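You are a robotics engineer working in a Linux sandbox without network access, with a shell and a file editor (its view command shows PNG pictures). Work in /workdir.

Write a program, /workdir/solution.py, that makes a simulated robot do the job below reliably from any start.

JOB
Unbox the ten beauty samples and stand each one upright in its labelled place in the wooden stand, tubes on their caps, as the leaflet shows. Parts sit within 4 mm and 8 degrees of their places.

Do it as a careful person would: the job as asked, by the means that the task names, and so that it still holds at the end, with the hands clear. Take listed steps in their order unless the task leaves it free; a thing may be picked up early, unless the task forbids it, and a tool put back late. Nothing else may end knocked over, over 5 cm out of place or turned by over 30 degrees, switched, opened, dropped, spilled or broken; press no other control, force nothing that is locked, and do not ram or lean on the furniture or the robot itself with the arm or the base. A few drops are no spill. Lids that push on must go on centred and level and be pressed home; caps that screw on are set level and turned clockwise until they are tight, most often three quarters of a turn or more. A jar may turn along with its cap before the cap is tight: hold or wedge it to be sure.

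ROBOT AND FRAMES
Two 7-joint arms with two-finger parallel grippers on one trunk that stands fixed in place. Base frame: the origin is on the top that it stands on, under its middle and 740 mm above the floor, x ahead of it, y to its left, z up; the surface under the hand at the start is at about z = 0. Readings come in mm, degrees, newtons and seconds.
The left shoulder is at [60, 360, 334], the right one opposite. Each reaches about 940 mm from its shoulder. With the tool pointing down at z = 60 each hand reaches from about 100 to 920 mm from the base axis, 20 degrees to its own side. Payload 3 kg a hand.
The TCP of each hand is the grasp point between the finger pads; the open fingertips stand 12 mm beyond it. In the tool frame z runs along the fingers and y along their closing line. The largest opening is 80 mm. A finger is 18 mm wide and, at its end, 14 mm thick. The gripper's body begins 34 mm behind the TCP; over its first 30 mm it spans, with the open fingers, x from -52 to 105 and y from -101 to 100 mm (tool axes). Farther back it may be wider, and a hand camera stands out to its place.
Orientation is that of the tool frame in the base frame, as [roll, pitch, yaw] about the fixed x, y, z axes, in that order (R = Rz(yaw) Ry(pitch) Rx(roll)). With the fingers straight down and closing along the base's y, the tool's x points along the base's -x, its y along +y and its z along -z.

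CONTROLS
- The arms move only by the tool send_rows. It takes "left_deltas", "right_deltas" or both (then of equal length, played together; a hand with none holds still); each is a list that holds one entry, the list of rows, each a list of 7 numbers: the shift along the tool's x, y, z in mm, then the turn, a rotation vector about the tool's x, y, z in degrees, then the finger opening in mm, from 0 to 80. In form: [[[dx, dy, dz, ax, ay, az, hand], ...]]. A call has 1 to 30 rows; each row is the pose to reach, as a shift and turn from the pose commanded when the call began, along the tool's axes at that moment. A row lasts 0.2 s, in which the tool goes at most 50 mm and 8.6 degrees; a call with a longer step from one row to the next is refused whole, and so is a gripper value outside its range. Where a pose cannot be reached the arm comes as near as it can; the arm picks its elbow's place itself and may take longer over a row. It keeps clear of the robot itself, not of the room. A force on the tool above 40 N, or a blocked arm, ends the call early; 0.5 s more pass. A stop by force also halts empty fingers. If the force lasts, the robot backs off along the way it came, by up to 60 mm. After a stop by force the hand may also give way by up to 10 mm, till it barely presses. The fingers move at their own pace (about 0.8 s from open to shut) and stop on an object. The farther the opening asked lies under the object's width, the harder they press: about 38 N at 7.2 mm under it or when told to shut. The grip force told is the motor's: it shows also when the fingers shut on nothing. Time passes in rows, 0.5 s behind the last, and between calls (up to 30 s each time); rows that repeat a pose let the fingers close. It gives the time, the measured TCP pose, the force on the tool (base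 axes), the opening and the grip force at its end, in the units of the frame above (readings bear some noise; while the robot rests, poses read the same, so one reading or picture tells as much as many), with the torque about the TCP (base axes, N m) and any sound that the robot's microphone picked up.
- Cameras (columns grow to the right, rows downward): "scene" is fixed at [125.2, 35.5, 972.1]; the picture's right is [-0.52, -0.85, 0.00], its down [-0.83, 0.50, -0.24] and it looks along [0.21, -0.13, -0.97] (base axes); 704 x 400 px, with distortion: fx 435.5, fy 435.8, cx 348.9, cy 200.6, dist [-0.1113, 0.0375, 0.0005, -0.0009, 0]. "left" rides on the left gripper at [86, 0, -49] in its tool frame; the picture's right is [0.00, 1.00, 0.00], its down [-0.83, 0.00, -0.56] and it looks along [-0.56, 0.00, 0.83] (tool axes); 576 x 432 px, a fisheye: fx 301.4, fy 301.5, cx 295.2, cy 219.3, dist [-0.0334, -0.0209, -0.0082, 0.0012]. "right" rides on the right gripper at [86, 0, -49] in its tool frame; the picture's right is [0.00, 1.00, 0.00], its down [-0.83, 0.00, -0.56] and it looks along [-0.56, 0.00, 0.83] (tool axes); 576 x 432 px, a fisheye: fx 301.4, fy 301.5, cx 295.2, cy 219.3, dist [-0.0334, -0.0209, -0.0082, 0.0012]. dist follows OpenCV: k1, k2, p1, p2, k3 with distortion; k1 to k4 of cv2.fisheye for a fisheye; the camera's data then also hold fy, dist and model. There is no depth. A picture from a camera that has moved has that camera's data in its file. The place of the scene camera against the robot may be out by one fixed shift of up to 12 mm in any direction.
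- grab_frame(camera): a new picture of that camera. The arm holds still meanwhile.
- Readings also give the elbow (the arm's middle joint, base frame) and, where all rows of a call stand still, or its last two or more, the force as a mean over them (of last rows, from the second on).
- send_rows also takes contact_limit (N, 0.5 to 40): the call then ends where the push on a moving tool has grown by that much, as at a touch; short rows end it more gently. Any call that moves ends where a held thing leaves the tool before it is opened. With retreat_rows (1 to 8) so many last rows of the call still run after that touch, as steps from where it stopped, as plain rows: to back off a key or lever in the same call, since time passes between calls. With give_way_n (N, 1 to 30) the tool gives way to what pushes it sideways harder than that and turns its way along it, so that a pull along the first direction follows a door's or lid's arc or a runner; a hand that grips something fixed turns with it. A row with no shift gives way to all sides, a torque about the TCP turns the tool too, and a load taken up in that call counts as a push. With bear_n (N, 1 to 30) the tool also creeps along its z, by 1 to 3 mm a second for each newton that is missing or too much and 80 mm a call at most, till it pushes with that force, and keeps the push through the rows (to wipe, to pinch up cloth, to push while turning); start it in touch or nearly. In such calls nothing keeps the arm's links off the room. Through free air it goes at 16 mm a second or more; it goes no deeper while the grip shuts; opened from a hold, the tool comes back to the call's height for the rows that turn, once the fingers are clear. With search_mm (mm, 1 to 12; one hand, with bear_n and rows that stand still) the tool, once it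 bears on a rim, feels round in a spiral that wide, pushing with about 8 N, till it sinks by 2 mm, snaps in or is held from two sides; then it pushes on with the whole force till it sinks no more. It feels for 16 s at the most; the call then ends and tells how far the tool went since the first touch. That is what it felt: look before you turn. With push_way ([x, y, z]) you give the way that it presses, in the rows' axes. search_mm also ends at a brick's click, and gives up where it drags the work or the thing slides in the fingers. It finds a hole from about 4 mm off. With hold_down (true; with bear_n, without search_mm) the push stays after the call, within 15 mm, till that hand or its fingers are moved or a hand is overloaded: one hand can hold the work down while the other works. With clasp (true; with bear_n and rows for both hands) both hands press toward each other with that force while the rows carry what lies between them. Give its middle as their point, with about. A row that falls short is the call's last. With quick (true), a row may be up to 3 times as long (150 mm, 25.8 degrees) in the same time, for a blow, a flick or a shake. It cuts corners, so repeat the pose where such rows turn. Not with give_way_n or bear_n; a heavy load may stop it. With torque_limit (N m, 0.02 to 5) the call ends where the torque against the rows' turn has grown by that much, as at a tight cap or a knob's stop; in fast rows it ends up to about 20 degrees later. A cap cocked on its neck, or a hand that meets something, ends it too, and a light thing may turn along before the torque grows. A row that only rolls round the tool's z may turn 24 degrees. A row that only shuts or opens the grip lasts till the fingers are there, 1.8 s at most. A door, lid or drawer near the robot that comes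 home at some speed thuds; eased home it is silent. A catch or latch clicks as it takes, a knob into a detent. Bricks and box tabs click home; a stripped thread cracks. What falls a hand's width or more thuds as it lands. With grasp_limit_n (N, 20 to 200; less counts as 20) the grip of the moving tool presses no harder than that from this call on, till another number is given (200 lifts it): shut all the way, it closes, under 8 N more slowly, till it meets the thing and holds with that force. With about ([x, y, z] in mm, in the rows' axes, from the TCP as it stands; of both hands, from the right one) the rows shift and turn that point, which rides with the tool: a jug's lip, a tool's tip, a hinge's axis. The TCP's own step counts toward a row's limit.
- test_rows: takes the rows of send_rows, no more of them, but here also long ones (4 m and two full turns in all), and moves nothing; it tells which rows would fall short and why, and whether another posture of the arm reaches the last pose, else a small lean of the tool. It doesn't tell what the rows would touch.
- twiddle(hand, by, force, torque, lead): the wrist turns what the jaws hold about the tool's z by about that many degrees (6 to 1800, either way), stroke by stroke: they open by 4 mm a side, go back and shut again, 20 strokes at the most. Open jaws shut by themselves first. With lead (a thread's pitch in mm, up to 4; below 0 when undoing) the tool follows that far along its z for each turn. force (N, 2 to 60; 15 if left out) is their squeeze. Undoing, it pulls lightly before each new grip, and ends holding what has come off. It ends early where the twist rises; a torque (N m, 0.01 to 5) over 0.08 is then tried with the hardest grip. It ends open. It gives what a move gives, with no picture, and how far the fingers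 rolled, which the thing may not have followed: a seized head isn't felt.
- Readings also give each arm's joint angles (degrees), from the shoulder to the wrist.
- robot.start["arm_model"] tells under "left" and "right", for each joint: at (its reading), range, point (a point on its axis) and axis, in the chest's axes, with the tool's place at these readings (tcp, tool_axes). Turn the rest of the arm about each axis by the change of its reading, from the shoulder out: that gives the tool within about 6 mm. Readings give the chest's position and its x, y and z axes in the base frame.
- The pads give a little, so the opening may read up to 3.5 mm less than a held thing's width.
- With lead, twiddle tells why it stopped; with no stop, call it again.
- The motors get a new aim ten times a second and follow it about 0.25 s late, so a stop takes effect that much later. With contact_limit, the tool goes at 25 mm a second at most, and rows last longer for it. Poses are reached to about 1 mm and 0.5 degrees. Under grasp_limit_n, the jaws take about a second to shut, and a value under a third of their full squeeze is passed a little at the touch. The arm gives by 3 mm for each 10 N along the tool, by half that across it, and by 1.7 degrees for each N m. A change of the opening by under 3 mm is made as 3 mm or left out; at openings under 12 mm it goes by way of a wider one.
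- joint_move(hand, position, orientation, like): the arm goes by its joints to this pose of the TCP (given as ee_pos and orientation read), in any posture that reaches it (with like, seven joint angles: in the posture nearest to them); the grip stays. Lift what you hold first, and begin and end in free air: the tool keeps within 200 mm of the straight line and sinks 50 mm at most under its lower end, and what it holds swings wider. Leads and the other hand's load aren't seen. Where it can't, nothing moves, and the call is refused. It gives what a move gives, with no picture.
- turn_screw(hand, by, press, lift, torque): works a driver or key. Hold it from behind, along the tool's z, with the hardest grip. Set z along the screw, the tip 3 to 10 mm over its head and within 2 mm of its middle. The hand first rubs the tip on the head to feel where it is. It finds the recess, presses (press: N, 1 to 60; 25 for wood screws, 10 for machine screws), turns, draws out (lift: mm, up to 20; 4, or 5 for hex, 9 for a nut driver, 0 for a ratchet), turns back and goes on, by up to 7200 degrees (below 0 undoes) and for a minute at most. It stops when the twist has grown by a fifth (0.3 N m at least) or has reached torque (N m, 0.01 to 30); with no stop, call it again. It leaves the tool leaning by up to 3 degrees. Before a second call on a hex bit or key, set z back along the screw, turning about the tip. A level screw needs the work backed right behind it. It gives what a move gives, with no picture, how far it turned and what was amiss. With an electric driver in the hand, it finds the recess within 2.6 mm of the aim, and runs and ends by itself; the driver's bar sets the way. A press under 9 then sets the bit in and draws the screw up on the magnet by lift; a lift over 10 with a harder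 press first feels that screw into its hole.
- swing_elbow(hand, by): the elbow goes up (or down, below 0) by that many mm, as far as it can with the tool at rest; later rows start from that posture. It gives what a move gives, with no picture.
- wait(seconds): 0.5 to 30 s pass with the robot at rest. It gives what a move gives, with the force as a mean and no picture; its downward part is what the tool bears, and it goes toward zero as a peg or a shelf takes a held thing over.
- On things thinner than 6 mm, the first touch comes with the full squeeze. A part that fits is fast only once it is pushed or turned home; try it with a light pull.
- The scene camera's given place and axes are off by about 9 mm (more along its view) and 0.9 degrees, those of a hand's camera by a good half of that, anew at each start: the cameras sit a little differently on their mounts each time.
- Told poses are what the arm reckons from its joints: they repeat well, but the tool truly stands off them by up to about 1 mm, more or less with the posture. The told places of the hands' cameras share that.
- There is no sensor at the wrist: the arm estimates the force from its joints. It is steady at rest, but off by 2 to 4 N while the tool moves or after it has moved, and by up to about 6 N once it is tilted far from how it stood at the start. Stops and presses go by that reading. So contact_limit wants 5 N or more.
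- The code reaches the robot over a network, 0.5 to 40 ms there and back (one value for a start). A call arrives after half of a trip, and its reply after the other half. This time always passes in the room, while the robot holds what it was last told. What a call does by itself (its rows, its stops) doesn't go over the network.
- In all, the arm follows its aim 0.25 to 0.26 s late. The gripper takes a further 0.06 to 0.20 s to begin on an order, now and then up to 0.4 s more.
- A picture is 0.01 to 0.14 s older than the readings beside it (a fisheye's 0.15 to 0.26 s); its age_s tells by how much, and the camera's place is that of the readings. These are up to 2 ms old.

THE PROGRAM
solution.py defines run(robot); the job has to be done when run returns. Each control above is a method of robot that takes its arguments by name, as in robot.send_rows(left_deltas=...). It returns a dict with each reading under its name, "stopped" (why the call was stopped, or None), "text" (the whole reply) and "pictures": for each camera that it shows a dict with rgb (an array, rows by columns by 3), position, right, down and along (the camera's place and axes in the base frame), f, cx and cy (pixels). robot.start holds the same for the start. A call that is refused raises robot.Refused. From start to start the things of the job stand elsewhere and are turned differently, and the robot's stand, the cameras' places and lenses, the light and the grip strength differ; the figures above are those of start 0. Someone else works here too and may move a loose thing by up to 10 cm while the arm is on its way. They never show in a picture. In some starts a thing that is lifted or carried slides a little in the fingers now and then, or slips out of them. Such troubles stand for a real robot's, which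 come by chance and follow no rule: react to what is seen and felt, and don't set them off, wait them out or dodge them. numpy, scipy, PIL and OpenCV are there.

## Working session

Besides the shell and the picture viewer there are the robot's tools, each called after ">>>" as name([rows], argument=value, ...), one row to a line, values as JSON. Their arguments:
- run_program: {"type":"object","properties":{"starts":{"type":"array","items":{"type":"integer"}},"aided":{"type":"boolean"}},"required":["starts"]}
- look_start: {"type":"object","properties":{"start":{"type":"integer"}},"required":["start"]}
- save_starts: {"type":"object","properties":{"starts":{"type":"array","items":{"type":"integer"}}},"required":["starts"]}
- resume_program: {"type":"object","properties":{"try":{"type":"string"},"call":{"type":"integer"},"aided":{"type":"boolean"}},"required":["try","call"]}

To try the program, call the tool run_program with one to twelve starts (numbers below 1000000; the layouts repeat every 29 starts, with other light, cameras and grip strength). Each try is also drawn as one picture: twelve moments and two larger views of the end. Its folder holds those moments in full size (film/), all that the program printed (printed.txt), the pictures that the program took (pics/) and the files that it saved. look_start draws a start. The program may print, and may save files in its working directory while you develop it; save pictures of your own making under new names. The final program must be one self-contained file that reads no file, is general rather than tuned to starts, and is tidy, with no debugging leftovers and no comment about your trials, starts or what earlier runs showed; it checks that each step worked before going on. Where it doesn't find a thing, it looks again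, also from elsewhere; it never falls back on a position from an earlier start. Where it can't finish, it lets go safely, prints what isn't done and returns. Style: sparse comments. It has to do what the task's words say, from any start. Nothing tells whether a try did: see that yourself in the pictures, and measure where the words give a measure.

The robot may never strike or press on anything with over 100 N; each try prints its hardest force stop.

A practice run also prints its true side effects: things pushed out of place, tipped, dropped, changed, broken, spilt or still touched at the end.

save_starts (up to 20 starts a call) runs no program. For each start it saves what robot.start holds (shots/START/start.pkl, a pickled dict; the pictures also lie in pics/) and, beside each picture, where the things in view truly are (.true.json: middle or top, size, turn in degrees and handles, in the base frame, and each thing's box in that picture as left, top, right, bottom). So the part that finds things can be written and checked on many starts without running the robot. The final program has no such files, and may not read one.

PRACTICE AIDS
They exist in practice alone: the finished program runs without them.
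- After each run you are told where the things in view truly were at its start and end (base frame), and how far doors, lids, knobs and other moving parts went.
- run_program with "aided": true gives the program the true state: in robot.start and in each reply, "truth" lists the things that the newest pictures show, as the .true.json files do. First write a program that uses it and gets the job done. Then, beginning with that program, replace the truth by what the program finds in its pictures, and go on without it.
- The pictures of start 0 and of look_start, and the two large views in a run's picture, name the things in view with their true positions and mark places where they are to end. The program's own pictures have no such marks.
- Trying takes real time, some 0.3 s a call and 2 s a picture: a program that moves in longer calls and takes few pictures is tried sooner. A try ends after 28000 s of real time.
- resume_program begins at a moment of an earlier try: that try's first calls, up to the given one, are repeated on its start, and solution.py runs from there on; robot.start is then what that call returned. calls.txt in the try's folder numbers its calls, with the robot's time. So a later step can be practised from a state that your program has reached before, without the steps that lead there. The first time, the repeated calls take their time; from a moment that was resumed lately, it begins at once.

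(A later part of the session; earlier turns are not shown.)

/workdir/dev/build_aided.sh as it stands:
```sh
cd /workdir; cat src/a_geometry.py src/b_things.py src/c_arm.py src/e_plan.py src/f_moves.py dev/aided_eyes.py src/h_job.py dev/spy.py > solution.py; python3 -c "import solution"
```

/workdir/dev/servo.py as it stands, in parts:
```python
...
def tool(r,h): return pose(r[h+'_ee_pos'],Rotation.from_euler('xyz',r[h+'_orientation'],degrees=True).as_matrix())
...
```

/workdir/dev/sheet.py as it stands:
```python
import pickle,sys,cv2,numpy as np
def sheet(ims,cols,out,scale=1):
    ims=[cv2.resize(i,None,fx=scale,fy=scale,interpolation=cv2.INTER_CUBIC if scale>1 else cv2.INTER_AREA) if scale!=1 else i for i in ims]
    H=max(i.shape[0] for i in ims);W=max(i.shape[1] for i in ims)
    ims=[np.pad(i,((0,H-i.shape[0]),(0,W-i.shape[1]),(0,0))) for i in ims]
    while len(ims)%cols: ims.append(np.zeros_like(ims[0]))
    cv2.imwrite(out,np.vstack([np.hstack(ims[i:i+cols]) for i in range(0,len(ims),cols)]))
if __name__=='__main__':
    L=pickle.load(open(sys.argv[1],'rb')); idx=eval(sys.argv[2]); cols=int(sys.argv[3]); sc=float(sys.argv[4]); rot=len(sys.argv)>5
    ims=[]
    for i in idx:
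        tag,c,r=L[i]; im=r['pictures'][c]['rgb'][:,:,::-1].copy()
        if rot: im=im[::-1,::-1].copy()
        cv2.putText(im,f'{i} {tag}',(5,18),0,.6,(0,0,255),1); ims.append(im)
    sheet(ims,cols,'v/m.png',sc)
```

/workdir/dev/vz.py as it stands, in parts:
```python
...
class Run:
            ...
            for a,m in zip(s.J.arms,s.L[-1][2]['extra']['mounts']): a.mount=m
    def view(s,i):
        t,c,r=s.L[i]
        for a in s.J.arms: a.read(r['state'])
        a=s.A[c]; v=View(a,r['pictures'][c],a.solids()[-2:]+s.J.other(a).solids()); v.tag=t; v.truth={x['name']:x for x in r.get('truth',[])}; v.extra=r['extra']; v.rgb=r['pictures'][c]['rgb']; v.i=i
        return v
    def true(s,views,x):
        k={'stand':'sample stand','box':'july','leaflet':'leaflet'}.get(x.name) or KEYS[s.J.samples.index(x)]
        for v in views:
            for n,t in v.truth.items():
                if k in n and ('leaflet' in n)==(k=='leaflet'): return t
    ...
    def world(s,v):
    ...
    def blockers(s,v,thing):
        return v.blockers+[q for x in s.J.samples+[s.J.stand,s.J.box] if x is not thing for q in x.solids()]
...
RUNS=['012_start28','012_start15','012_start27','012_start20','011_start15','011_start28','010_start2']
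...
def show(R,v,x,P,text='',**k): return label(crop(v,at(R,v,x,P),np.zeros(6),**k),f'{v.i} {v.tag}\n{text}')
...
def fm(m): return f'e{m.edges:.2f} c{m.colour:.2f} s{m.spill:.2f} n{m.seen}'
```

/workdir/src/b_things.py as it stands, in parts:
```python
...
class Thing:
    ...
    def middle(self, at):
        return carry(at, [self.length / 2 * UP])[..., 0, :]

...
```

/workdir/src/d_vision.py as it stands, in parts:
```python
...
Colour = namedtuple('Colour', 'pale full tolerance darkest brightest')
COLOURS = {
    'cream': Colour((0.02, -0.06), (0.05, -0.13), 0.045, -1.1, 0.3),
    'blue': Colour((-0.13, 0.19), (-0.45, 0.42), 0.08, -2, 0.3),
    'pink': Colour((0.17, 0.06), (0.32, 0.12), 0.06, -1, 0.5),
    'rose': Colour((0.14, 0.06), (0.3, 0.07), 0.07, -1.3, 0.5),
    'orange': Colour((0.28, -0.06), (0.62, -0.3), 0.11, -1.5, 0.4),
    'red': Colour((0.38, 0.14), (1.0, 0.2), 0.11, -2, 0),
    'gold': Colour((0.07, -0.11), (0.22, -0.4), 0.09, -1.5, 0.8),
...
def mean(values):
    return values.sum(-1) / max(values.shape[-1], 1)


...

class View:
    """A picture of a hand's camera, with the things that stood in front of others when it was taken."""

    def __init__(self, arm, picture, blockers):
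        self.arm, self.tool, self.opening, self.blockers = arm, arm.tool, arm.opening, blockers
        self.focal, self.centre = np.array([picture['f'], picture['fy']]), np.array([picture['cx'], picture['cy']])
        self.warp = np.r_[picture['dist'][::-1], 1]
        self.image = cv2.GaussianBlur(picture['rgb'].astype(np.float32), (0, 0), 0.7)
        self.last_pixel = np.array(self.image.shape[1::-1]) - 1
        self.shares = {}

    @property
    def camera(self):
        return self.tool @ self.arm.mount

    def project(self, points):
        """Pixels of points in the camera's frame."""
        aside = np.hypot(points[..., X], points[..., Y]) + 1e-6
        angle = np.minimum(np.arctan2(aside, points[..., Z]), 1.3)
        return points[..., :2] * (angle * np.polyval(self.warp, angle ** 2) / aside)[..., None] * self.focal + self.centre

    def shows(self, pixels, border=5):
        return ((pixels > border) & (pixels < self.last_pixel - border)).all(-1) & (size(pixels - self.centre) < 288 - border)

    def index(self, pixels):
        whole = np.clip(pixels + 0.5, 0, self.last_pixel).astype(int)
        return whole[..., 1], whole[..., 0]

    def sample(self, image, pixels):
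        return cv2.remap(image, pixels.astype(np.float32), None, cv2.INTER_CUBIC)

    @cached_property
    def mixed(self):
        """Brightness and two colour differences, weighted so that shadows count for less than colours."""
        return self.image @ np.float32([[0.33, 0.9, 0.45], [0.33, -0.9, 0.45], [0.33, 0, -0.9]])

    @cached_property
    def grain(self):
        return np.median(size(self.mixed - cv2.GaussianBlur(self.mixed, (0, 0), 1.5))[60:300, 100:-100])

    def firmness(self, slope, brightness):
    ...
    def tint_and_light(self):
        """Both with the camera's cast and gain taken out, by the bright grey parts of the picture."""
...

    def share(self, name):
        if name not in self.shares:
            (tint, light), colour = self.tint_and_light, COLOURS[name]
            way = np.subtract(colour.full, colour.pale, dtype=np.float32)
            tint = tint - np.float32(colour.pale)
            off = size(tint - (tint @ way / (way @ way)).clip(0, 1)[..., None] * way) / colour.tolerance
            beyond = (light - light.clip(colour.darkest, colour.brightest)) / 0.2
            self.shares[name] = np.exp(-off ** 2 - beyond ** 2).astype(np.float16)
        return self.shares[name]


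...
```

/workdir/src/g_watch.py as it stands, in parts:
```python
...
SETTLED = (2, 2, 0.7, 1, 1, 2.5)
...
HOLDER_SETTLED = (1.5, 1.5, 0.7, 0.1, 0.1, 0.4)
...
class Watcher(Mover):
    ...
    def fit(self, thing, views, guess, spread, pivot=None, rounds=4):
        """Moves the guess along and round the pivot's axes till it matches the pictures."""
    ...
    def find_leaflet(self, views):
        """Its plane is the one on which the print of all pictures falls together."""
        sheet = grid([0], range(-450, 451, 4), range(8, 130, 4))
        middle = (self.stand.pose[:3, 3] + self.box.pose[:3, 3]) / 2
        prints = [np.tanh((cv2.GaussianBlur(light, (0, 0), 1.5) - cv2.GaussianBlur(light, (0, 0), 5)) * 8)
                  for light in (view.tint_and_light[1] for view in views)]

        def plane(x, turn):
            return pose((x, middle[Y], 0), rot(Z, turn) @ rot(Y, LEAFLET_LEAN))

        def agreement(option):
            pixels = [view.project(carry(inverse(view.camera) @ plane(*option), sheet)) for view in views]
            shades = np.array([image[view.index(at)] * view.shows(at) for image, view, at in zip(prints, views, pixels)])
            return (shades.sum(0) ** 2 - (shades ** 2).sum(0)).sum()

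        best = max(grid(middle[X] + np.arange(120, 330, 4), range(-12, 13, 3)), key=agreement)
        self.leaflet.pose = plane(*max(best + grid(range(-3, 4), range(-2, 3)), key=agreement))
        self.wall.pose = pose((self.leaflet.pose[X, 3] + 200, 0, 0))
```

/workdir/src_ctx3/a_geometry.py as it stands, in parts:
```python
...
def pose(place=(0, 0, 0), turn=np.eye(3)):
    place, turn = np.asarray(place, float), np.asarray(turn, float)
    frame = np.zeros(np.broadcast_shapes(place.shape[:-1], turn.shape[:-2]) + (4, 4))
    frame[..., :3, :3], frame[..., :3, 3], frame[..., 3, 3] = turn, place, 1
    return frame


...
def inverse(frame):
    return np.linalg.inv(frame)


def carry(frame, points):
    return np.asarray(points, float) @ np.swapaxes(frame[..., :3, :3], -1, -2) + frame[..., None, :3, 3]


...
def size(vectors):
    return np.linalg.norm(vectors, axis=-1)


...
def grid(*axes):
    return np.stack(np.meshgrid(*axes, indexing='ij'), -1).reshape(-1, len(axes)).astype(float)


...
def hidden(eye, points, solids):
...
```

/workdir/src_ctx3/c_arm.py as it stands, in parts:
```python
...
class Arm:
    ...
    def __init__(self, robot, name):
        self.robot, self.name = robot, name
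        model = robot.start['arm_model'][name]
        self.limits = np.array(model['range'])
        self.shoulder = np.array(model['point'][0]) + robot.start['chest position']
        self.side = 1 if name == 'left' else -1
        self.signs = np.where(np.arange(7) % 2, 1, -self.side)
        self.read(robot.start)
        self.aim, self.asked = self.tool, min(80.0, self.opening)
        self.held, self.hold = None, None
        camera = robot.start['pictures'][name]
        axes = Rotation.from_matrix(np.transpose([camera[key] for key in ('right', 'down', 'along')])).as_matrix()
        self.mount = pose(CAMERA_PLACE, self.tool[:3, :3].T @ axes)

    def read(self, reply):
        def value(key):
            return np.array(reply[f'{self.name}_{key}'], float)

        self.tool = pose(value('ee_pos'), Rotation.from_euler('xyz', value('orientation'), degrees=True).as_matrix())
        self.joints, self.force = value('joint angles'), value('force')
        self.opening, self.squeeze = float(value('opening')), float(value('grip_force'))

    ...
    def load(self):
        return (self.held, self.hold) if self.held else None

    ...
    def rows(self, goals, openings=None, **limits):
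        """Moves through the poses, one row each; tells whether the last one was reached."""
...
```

View /workdir/v/t1.png

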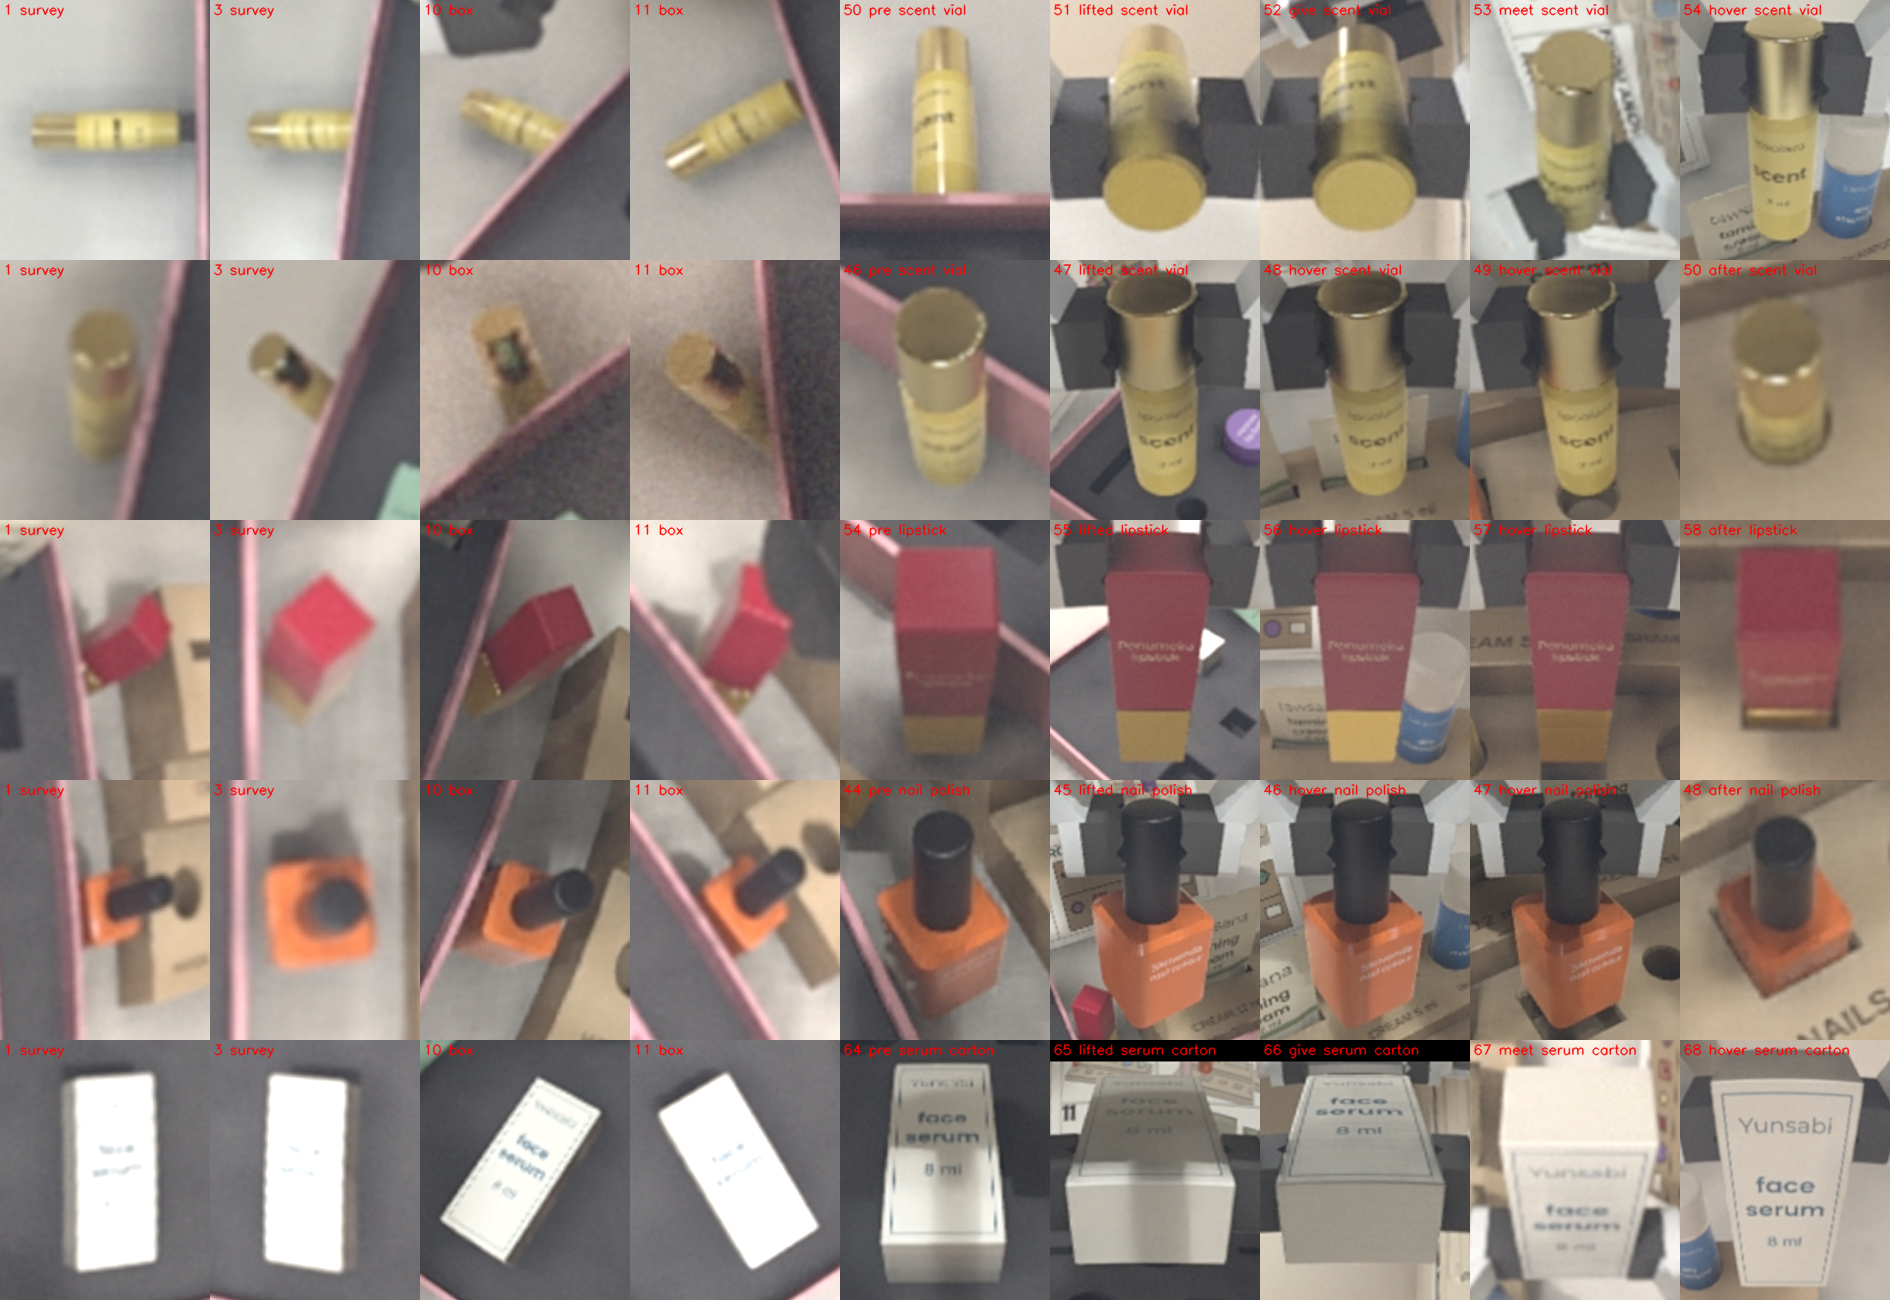

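```bash
cd /workdir; cat > dev/t6.py <<'E'
from vz import *
from collections import defaultdict
D=defaultdict(list); rng=np.random.default_rng(0)
for name in eval(sys.argv[1]):
    R=Run(name); J=R.J
    for i in range(12,len(R.L),2):
        v=R.view(i); R.world(v)
        for h in (J.stand,J.box):
            for d in (0,6,20,70):
                a=rng.uniform(0,6.3); g=pose((d*np.cos(a),d*np.sin(a),0))@h.pose
                m=J.fit(h,[v],g,HOLDER_SETTLED,rounds=0); D[h.name,d].append((m.edges,m.colour,m.spill,m.seen,size((m.pose-h.pose)[:2,3])))
        for x in J.samples:
            t=R.true([v],x)
            if x.pose is None or not t or size(x.middle(x.pose)-t['centre'])>2.5 or x.name==v.extra['held']: continue
            for d in (0,40):
                a=rng.uniform(0,6.3); g=pose((d*np.cos(a),d*np.sin(a),0))@x.pose
                m=J.fit(x,[v],g,SETTLED,rounds=0); D[x.name,d].append((m.edges,m.colour,m.spill,m.seen,size((m.pose-x.pose)[:2,3])))
pickle.dump(dict(D),open(sys.argv[2],'wb'))
E
(dev/py dev/t6.py "RUNS[:2]" v/a.pkl & dev/py dev/t6.py "RUNS[2:4]" v/b.pkl; wait); cat > dev/t7.py <<'E'
import pickle,numpy as np
np.set_printoptions(precision=2,suppress=True,linewidth=220)
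A,B=[pickle.load(open(f'v/{k}.pkl','rb')) for k in 'ab']
for k in A:
    a=np.array(A[k]+B.get(k,[])); n=100 if k[0] in('stand','box') else 30; b=a[a[:,3]>n]; q=(0,3,20,50) if k[1]==0 else (50,80,97,100)
    print(f'{k[0]:13s}{k[1]:3d}',len(a),len(b),'e',np.percentile(b[:,0],q),'c',np.percentile(b[:,1],q),'err',np.percentile(b[:,4],(50,95,100)))
E
python3 dev/t7.py
```

```text
stand          0 121 103 e [0.7  0.87 0.91 0.95] c [0.59 0.68 0.79 0.85] err [1.17 2.29 3.53]
stand          6 121 103 e [0.88 0.97 0.99 1.  ] c [0.83 0.89 0.92 0.94] err [2.03 7.17 9.32]
stand         20 121 102 e [0.42 0.53 0.62 0.7 ] c [0.8  0.85 0.92 0.96] err [20.07 22.86 23.15]
stand         70 121 102 e [0.34 0.41 0.59 0.85] c [0.53 0.7  0.85 0.96] err [69.88 71.96 72.82]
box            0 121 100 e [0.65 0.69 0.8  0.87] c [0.21 0.56 0.76 0.81] err [1.27 2.55 3.41]
box            6 121 100 e [0.81 0.91 0.96 0.98] c [0.81 0.87 0.93 0.95] err [2.52 5.53 7.78]
box           20 121 100 e [0.42 0.53 0.71 0.81] c [0.7  0.75 0.83 0.92] err [19.17 22.22 23.36]
box           70 121 95 e [0.23 0.32 0.43 0.49] c [0.5  0.6  0.71 0.97] err [69.75 71.17 72.19]
large sachet   0 113 82 e [0.33 0.63 0.8  0.93] c [0.   0.46 0.71 0.8 ] err [1.69 3.61 4.06]
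large sachet  40 113 80 e [0.4  0.53 0.72 0.82] c [0.38 0.64 0.9  0.93] err [39.85 41.92 43.02]
small sachet   0 115 73 e [0.65 0.7  0.84 0.94] c [0.   0.61 0.76 0.85] err [0.92 2.88 3.34]
small sachet  40 115 76 e [0.45 0.57 0.79 0.88] c [0.37 0.6  0.82 0.99] err [40.16 42.16 43.4 ]
shampoo can    0 115 64 e [0.68 0.71 0.84 0.9 ] c [0.48 0.55 0.64 0.74] err [1.12 3.43 3.92]
shampoo can   40 115 59 e [0.34 0.43 0.62 0.69] c [0.26 0.4  0.59 0.72] err [40.2  43.3  45.78]
mask tube      0 112 55 e [0.53 0.62 0.81 0.92] c [0.4  0.46 0.63 0.77] err [1.47 4.04 4.78]
mask tube     40 112 51 e [0.34 0.43 0.74 0.84] c [0.17 0.44 0.77 0.85] err [39.95 43.08 43.95]
hand cream     0 112 81 e [0.58 0.6  0.85 0.91] c [0.   0.15 0.45 0.67] err [1.55 2.88 3.31]
hand cream    40 112 80 e [0.3  0.43 0.6  0.7 ] c [0.12 0.24 0.53 0.65] err [40.45 43.13 44.52]
nail polish    0 114 83 e [0.74 0.81 0.87 0.91] c [0.29 0.38 0.48 0.57] err [1.39 2.73 4.02]
nail polish   40 114 78 e [0.31 0.41 0.58 0.64] c [0.08 0.26 0.47 0.61] err [39.61 41.78 43.05]
scent vial     0 115 64 e [0.72 0.77 0.84 0.89] c [0.36 0.47 0.56 0.66] err [1.36 2.65 4.05]
scent vial    40 115 59 e [0.4  0.54 0.73 0.88] c [0.25 0.61 0.77 0.88] err [40.07 41.64 42.02]
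lipstick       0 114 80 e [0.67 0.72 0.85 0.92] c [0.15 0.17 0.47 0.61] err [1.42 3.27 3.83]
lipstick      40 114 73 e [0.28 0.37 0.48 0.52] c [0.03 0.12 0.29 0.4 ] err [39.93 43.06 44.5 ]
lip balm       0 114 58 e [0.42 0.87 0.93 0.97] c [0.11 0.38 0.67 0.78] err [1.11 2.8  3.57]
lip balm      40 114 57 e [0.23 0.31 0.4  0.41] c [0.02 0.09 0.27 0.38] err [40.14 41.96 42.46]
serum carton   0 112 69 e [0.7  0.84 0.91 0.97] c [0.06 0.27 0.74 0.82] err [1.56 3.32 4.87]
serum carton  40 112 75 e [0.37 0.5  0.7  0.9 ] c [0.45 0.58 0.81 0.95] err [40.33 42.87 45.16]
```

```bash
cd /workdir; cat > dev/t8.py <<'E'
from vz import *
ims=[]
for name in RUNS[:4]:
    R=Run(name); J=R.J
    for i in range(12,len(R.L),2):
        v=R.view(i); R.world(v)
        for x in J.samples:
            t=R.true([v],x)
            if x.pose is None or not t or size(x.middle(x.pose)-t['centre'])>2.5 or x.name==v.extra['held']: continue
            m=J.fit(x,[v],x.pose,SETTLED,rounds=0)
            if m.seen>30 and m.colour<0.3: ims.append(show(R,v,x,m.pose,name[-7:]+'\n'+fm(m),H=220,W=210))
print(len(ims)); sheet(ims[:36],9,'v/t1.png')
E
dev/py dev/t8.py
```

```text
25
```

View /workdir/v/t1.png

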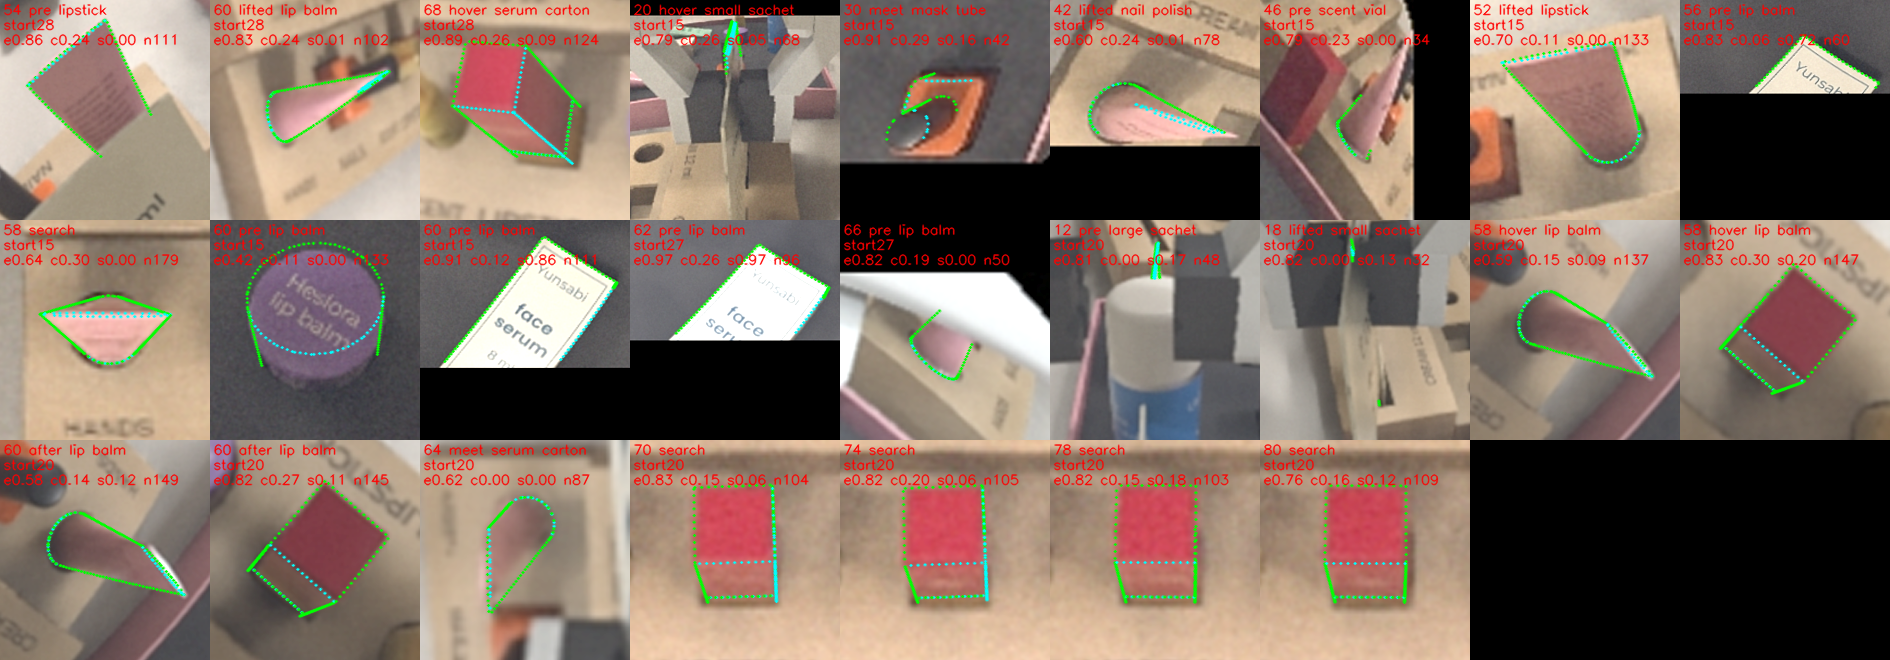

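```bash
cd /workdir; cat > dev/t9.py <<'E'
from vz import *
import matplotlib; matplotlib.use('Agg'); import matplotlib.pyplot as plt
fig,ax=plt.subplots(3,4,figsize=(18,9))
for k,name in enumerate(RUNS[:4]):
    R=Run(name); J=R.J; rows=[]
    for i in range(len(R.L)):
        v=R.view(i); R.world(R.view(12) if i<12 else v)
        lg=np.log(v.image+6); ch=lg[...,::2]-lg[...,1:2]; lum=lg.mean(-1); t,l=v.tint_and_light
        w=(ch-t)[0,0]; ref=(lum-l)[0,0]
        pts=grid(range(120,480,12),range(-450,450,12),[0]); uv=v.project(carry(inverse(v.camera),pts)); ok=v.shows(uv)&~hidden(v.camera[:3,3],pts,R.blockers(v,None))&(pts[:,1]<J.box.pose[1,3]+300)
        ix=v.index(uv[ok]); tb=np.r_[np.median(ch[ix],0),np.percentile(lum[ix],70)] if ok.sum()>15 else np.full(3,np.nan)
        rows.append((i,v.arm.name=='left',*w,ref,*tb))
    a=np.array(rows)
    for j in range(3):
        for s,c in ((0,'r'),(1,'b')):
            b=a[a[:,1]==s]; ax[j,k].plot(b[:,0],b[:,2+j],c+'o',ms=4); ax[j,k].plot(b[:,0],b[:,5+j],c+'x')
plt.tight_layout(); plt.savefig('v/t1.png',dpi=80)
E
dev/py dev/t9.py 2>&1 | tail -3
```

```text
    import matplotlib; matplotlib.use('Agg'); import matplotlib.pyplot as plt
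    ^^^^^^^^^^^^^^^^^
ModuleNotFoundError: No module named 'matplotlib'
```

View /workdir/v/t1.png

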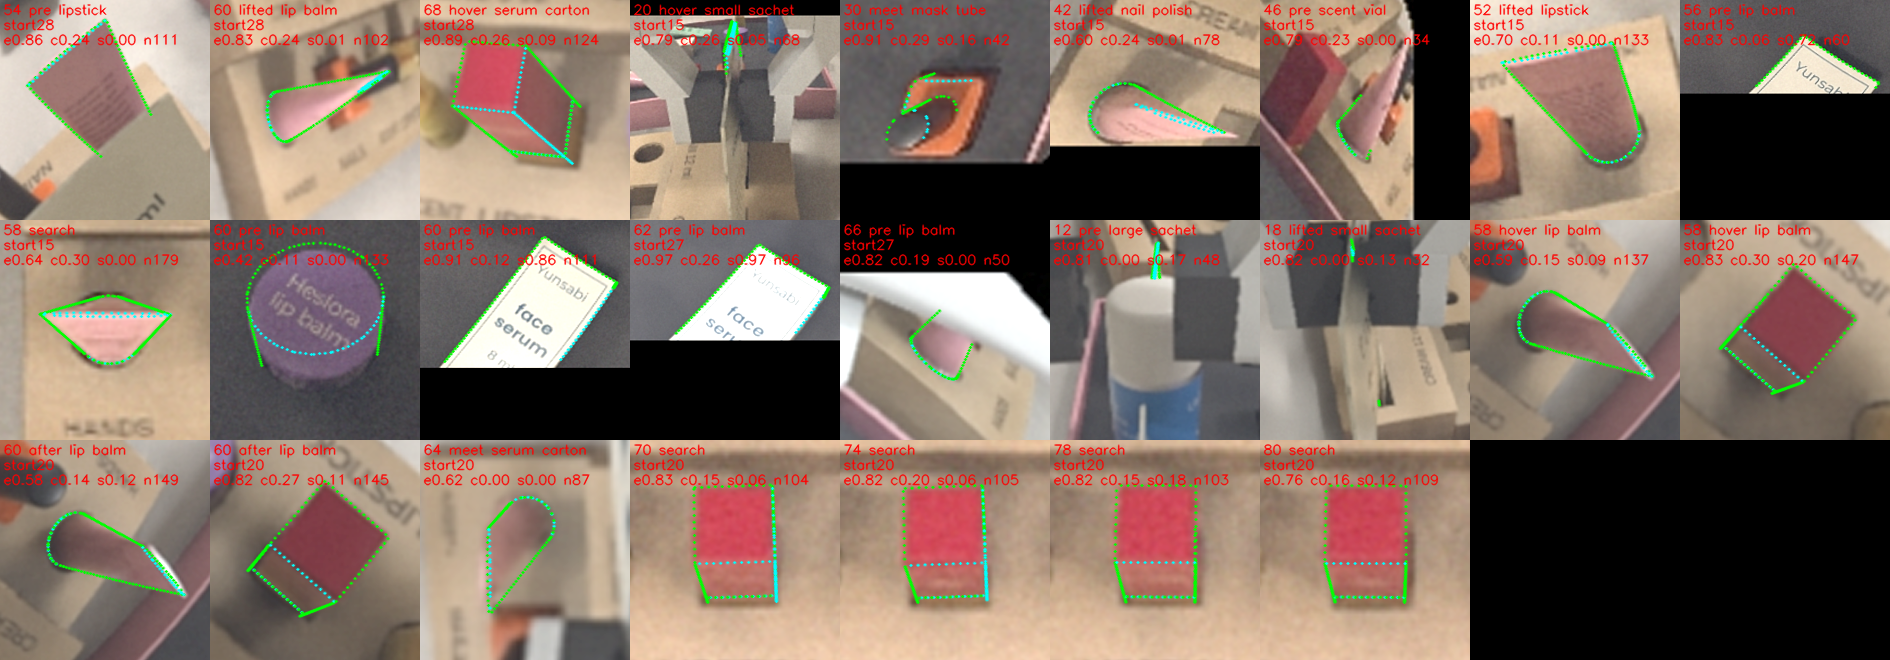

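```bash
cd /workdir; python3 - <<'E'
s=open('dev/t9.py').read()
s=s.replace("import matplotlib; matplotlib.use('Agg'); import matplotlib.pyplot as plt\nfig,ax=plt.subplots(3,4,figsize=(18,9))\n","")
s=s[:s.index("    for j in range(3):")]+'''    for s in (0,1):
        b=a[a[:,1]==s]; print(name,s,'first',b[:2,2:5].mean(0),'est',*[np.percentile(b[:,2+j],(0,10,90,100)) for j in range(3)],'\\n      table',*[np.nanpercentile(b[:,5+j],(0,10,50,90,100)) for j in range(3)])
'''
open('dev/t9.py','w').write(s)
E
dev/py dev/t9.py
```

```text
012_start28 0 first [ 0.02 -0.05  4.97] est [0.   0.02 0.02 0.02] [-0.06 -0.05 -0.04 -0.04] [4.62 4.83 5.03 5.06] 
      table [0.03 0.03 0.03 0.03 0.03] [-0.06 -0.06 -0.05 -0.05 -0.05] [4.72 4.88 4.95 5.02 5.07]
012_start28 1 first [ 0.04 -0.05  5.17] est [0.01 0.04 0.05 0.05] [-0.06 -0.06 -0.05  0.02] [4.67 4.97 5.19 5.23] 
      table [0.05 0.05 0.05 0.06 0.06] [-0.06 -0.06 -0.06 -0.05 -0.05] [5.04 5.06 5.12 5.2  5.22]
012_start15 0 first [ 0.07 -0.1   5.01] est [0.04 0.07 0.08 0.08] [-0.1  -0.1  -0.09  0.02] [4.3  4.81 5.05 5.07] 
      table [0.07 0.07 0.08 0.08 0.09] [-0.11 -0.11 -0.1  -0.1  -0.1 ] [4.81 4.83 5.   5.2  5.2 ]
012_start15 1 first [ 0.06 -0.1   5.16] est [0.03 0.06 0.07 0.07] [-0.1  -0.1  -0.08  0.02] [4.26 4.86 5.08 5.23] 
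      table [0.06 0.07 0.07 0.07 0.08] [-0.11 -0.1  -0.1  -0.09 -0.09] [4.82 4.93 4.99 5.13 5.23]
012_start27 0 first [ 0.03 -0.04  5.17] est [0.01 0.02 0.03 0.04] [-0.05 -0.05 -0.03  0.05] [4.45 4.92 5.23 5.35] 
      table [0.03 0.03 0.04 0.04 0.04] [-0.05 -0.05 -0.04 -0.04 -0.04] [4.98 5.01 5.09 5.18 5.21]
012_start27 1 first [-0.01 -0.02  5.15] est [-0.03 -0.01 -0.    0.  ] [-0.04 -0.03 -0.02  0.06] [4.58 4.95 5.14 5.2 ] 
      table [-0.   -0.    0.    0.01  0.01] [-0.04 -0.03 -0.03 -0.03 -0.02] [4.98 5.04 5.12 5.17 5.23]
012_start20 0 first [ 0.09 -0.07  5.16] est [0.09 0.09 0.1  0.11] [-0.08 -0.07 -0.06 -0.06] [4.96 5.01 5.22 5.25] 
      table [0.1  0.1  0.11 0.11 0.11] [-0.08 -0.08 -0.07 -0.07 -0.07] [4.98 5.02 5.12 5.22 5.25]
012_start20 1 first [ 0.03 -0.04  5.07] est [0.   0.02 0.04 0.04] [-0.05 -0.05 -0.04  0.04] [4.44 4.79 5.07 5.21] 
      table [0.03 0.03 0.04 0.04 0.04] [-0.06 -0.05 -0.05 -0.05 -0.04] [4.84 4.94 5.04 5.12 5.19]
```

```bash
cd /workdir; python3 - <<'E'
p='src/d_vision.py'; s=open(p).read()
old=s[s.index("    @cached_property\n    def tint_and_light"):s.index("    def share(")]
s=s.replace(old,'')
s=s.replace('''class View:''','''def tint_and_light(image):
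    logs = np.log(image + 6)
    return logs[..., ::2] - logs[..., 1:2], logs.mean(-1)


def grey_of(image):
    """The tint and light of the bright grey parts of a picture of the table."""
    tint, light = tint_and_light(image[20:300:3, 60:-60:3])
    bright = tint[light > np.percentile(light, 60)]
    warmth = bright[:, 0] - bright[:, 1]
    return np.median(bright[warmth <= np.percentile(warmth, 40)], 0), np.percentile(light, 80)


class View:''')
s=s.replace('''        self.shares = {}
''','''        arm.grey = arm.grey or grey_of(self.image)
        self.tint, self.light = (found - grey for found, grey in zip(tint_and_light(self.image), arm.grey))
        self.shares = {}
''')
s=s.replace("(tint, light), colour = self.tint_and_light, COLOURS[name]","colour = COLOURS[name]")
s=s.replace("tint = tint - np.float32(colour.pale)","tint = self.tint - np.float32(colour.pale)")
s=s.replace("beyond = (light - light.clip(","beyond = (self.light - self.light.clip(")
s=s.replace("'pink': Colour((0.17, 0.06), (0.32, 0.12), 0.06, -1, 0.5)","'pink': Colour((0.2, 0.02), (0.3, 0.12), 0.08, -1.2, 0.5)")
s=s.replace("'red': Colour((0.38, 0.14), (1.0, 0.2), 0.11, -2, 0)","'red': Colour((0.38, 0.08), (1.0, 0.2), 0.12, -2, 0.2)")
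open(p,'w').write(s)
p='src/c_arm.py'; s=open(p).read()
s=s.replace("self.held, self.hold = None, None","self.held = self.hold = self.grey = None")
open(p,'w').write(s)
p='src/g_watch.py'; s=open(p).read()
s=s.replace('''        prints = [np.tanh((cv2.GaussianBlur(light, (0, 0), 1.5) - cv2.GaussianBlur(light, (0, 0), 5)) * 8)
                  for light in (view.tint_and_light[1] for view in views)]''','''        prints = [np.tanh(8 * (cv2.GaussianBlur(view.light, (0, 0), 1.5) - cv2.GaussianBlur(view.light, (0, 0), 5)))
                  for view in views]''')
open(p,'w').write(s)
p='dev/vz.py'; s=open(p).read()
s=s.replace("    def view(s,i):","        for a in s.J.arms: s.view([c for t,c,r in s.L].index(a.name))\n    def view(s,i):")
open(p,'w').write(s)
E
cat > dev/t10.py <<'E'
from vz import *
SLID=(6,.4,8,1,12,1); HELD=(1.5,.4,3,1,2.5,1); MET=(2.5,1,2.5,1,4,1)
rng=np.random.default_rng(0)
for name in eval(sys.argv[1]):
    R=Run(name); J=R.J; ims=[]; print(name)
    for i,(t,c,r) in enumerate(R.L):
        k=t.split()[0]
        if k not in ('pre','lifted','meet','hover','after') or (k=='hover' and R.L[i+1][0].startswith('hover')): continue
        v=R.view(i); R.world(v); x=[x for x in J.samples if x.name in t][0]; tr=R.true([v],x); piv=None; sp=SETTLED
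        if k=='meet': g=R.view(i-1); x.pose=g.tool@inverse(g.extra['hold']); piv=g.tool; sp=MET
        elif k in('lifted','hover'): piv=v.tool; sp=HELD
        elif k=='after': sp=(1.5,1.5,3,3,3,5)
        m=J.fit(x,[v],x.pose,sp,piv); e=x.middle(m.pose)-tr['centre'] if tr else 0; rel=''
        if k in('hover','after'):
            s=J.fit(J.stand,[v],J.stand.pose,HOLDER_SETTLED,rounds=0); rel=f"stand {fm(s)} {(s.pose@x.seat-J.stand.pose@x.seat)[:3,3]}"
        print(f'{i:3d} {t:22s}',fm(m),m.steps,rel)
        if k in sys.argv[2]: ims.append(show(R,v,x,m.pose,fm(m),H=260,W=210))
    sheet(ims,9,'v/t1.png')
E
dev/py dev/t10.py "RUNS[3:4]" "pre lifted meet hover"
```

```text
012_start20
 12 pre large sachet       e0.90 c0.77 s0.00 n266 [-0.05  1.51  0.2   0.68  0.41 -0.36] 
 13 lifted large sachet    e0.84 c0.49 s0.08 n245 [ 0.12  0.5  -1.72  0.03  0.56 -0.28] 
 15 hover large sachet     e0.83 c0.57 s0.18 n244 [ 0.06  0.36 -1.69  0.16  0.58  0.04] stand e0.97 c0.90 s0.01 n581 [0.51 0.8  1.06]
 16 after large sachet     e0.92 c0.67 s0.23 n198 [-1.49  1.86  2.84  2.15  1.43 -0.49] stand e0.96 c0.83 s0.01 n723 [-0.02  0.69  1.22]
 17 pre small sachet       e0.94 c0.79 s0.00 n232 [ 0.01 -1.54  0.42  1.09  0.68 -0.74] 
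 18 lifted small sachet    e0.83 c0.58 s0.16 n220 [ 1.16  0.32 -3.11  0.14  0.7  -0.01] 
 20 hover small sachet     e0.86 c0.60 s0.09 n222 [-0.09  0.56 -1.81  0.34  0.13 -0.14] stand e0.93 c0.87 s0.01 n577 [-0.75  0.09  0.76]
 21 after small sachet     e0.88 c0.64 s0.23 n282 [ 0.05  1.44  5.76  0.93  0.56 -0.7 ] stand e0.96 c0.87 s0.01 n726 [-0.62  0.9   1.13]
 22 pre shampoo can        e0.94 c0.80 s0.14 n199 [ 0.64  0.01 -0.81 -0.06  0.04 -0.26] 
 23 lifted shampoo can     e0.89 c0.70 s0.16 n256 [ 1.35  0.33 -1.32 -0.09 -0.51 -0.01] 
 25 hover shampoo can      e0.83 c0.73 s0.23 n256 [ 0.9   0.41 -0.92 -0.09 -0.94  0.06] stand e0.93 c0.85 s0.03 n529 [0.55 0.43 2.1 ]
 26 after shampoo can      e0.79 c0.61 s0.09 n197 [-0.56 -0.51 -2.59 -0.58  0.75  1.  ] stand e0.94 c0.76 s0.01 n629 [0.51 0.9  0.6 ]
 27 pre mask tube          e0.98 c0.71 s0.01 n237 [-0.37 -0.16  0.   -0.28 -0.95 -0.03] 
 28 lifted mask tube       e0.66 c0.45 s0.07 n150 [ 0.44  0.   -0.77  0.42  1.06  0.34] 
 30 meet mask tube         e0.78 c0.45 s0.24 n189 [ 2.5   0.12  0.09 -0.01 -0.05  0.69] 
 32 hover mask tube        e0.84 c0.50 s0.01 n217 [ 1.84  0.62 -1.15  0.6  -0.79 -0.7 ] stand e0.98 c0.85 s0.01 n390 [-0.59 -0.06  2.08]
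 33 after mask tube        e0.72 c0.21 s0.00 n162 [ 0.22 -2.13 -0.68  0.88 -0.02  0.27] stand e0.98 c0.83 s0.02 n479 [-0.27  0.4   1.36]
 34 pre hand cream         e0.99 c0.84 s0.02 n237 [-0.5  -0.25  0.48 -0.14 -0.71  0.03] 
 35 lifted hand cream      e0.91 c0.52 s0.02 n159 [ 0.62  0.05 -1.07  0.47 -0.42 -0.08] 
 37 meet hand cream        e0.92 c0.87 s0.07 n191 [-2.15 -0.18 -0.53  0.87  0.59  0.39] 
 39 hover hand cream       e0.91 c0.61 s0.03 n197 [-0.89  0.11 -1.43 -0.13  0.93  0.92] stand e0.93 c0.88 s0.00 n524 [-0.6  -0.11  2.06]
 40 after hand cream       e0.99 c0.76 s0.01 n169 [-0.97  0.95  2.48  0.09 -0.2  -0.38] stand e0.96 c0.88 s0.00 n665 [-1.1   0.53  0.56]
 41 pre nail polish        e0.88 c0.68 s0.10 n228 [ 0.29  0.12  1.07 -0.56  0.14  1.67] 
 42 lifted nail polish     e0.94 c0.82 s0.17 n213 [ 0.47  0.51 -1.64  0.05  0.41 -2.15] 
 44 hover nail polish      e0.95 c0.80 s0.20 n214 [ 0.91  0.43 -1.87  0.02  0.16 -2.77] stand e0.90 c0.86 s0.01 n537 [-0.54  0.56  1.83]
 45 after nail polish      e0.88 c0.65 s0.09 n151 [ 1.2  -0.43 -1.44 -0.5  -0.99  2.67] stand e0.96 c0.88 s0.01 n629 [-0.72  0.66  0.27]
 46 pre scent vial         e0.92 c0.79 s0.03 n211 [ 0.96  0.22  1.07 -0.34 -0.21 -0.99] 
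 47 lifted scent vial      e0.91 c0.74 s0.05 n220 [ 0.5   0.64 -2.21  0.28 -0.86  0.2 ] 
 49 hover scent vial       e0.87 c0.67 s0.21 n234 [ 0.91  0.43 -2.57  0.14 -1.05  0.03] stand e0.95 c0.89 s0.00 n531 [-0.23  0.27  2.27]
 50 after scent vial       e0.88 c0.87 s0.71 n121 [-0.06  1.47 -0.74  0.46  2.53 -0.2 ] stand e0.96 c0.90 s0.00 n620 [-1.05  1.45  0.63]
 51 pre lipstick           e0.92 c0.63 s0.00 n185 [-0.67  0.86  0.71  0.21  0.66  0.6 ] 
 52 lifted lipstick        e0.97 c0.78 s0.04 n245 [-0.44  0.64 -1.58  0.1  -0.1  -1.07] 
 54 hover lipstick         e0.90 c0.78 s0.25 n248 [ 0.18  0.43 -1.91  0.15 -0.5  -0.15] stand e0.93 c0.80 s0.00 n546 [-0.58  0.91  1.81]
 55 after lipstick         e0.97 c0.66 s0.13 n160 [ 0.67  0.65 -0.14  0.17 -0.4   0.65] stand e0.96 c0.89 s0.02 n610 [-0.61  0.98  1.63]
 56 pre lip balm           e1.00 c0.93 s0.00 n101 [-0.49 -1.15 -1.07  0.52 -0.27 -0.69] 
 57 lifted lip balm        e0.87 c0.76 s0.00 n176 [-0.51  0.49 -0.63 -0.38 -0.57 -0.34] 
 59 hover lip balm         e0.74 c0.60 s0.00 n174 [-0.28  0.44 -0.59 -0.33 -0.65 -0.2 ] stand e0.79 c0.76 s0.00 n341 [ 0.07 -0.23  1.47]
 60 after lip balm         e1.00 c0.67 s0.00 n68 [-1.14 -0.27 -6.9   1.47 -1.51 -1.09] stand e0.91 c0.88 s0.01 n574 [-0.08  1.2   0.44]
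 61 pre serum carton       e1.00 c0.65 s0.02 n240 [-1.76  0.22  0.56  0.06 -0.12 -0.04] 
 62 lifted serum carton    e0.64 c0.75 s0.47 n219 [-0.82 -0.48  8.05  1.75  3.46  0.15] 
 64 meet serum carton      e0.81 c0.87 s0.53 n217 [-1.11  0.9  -2.84  0.12 20.67  0.33] 
 69 hover serum carton     e0.46 c0.74 s0.39 n203 [ 0.35  0.22  7.84 -1.05  5.08 -0.09] stand e0.87 c0.84 s0.01 n332 [-0.85  0.85  2.19]
 72 pre serum carton       e0.83 c0.55 s0.10 n240 [ 0.07 -0.12  1.02 -0.51  1.47 -0.74] 
 73 lifted serum carton    e0.86 c0.49 s0.43 n167 [-0.7  -0.03 -1.25 -0.2  -0.27 -0.07] 
 76 pre serum carton       e0.83 c0.50 s0.32 n240 [-0.7  -0.52  1.09  0.03  0.87 -0.3 ] 
 77 lifted serum carton    e0.89 c0.51 s0.35 n173 [-0.72 -0.06 -1.57 -0.48  0.68  0.29] 
```

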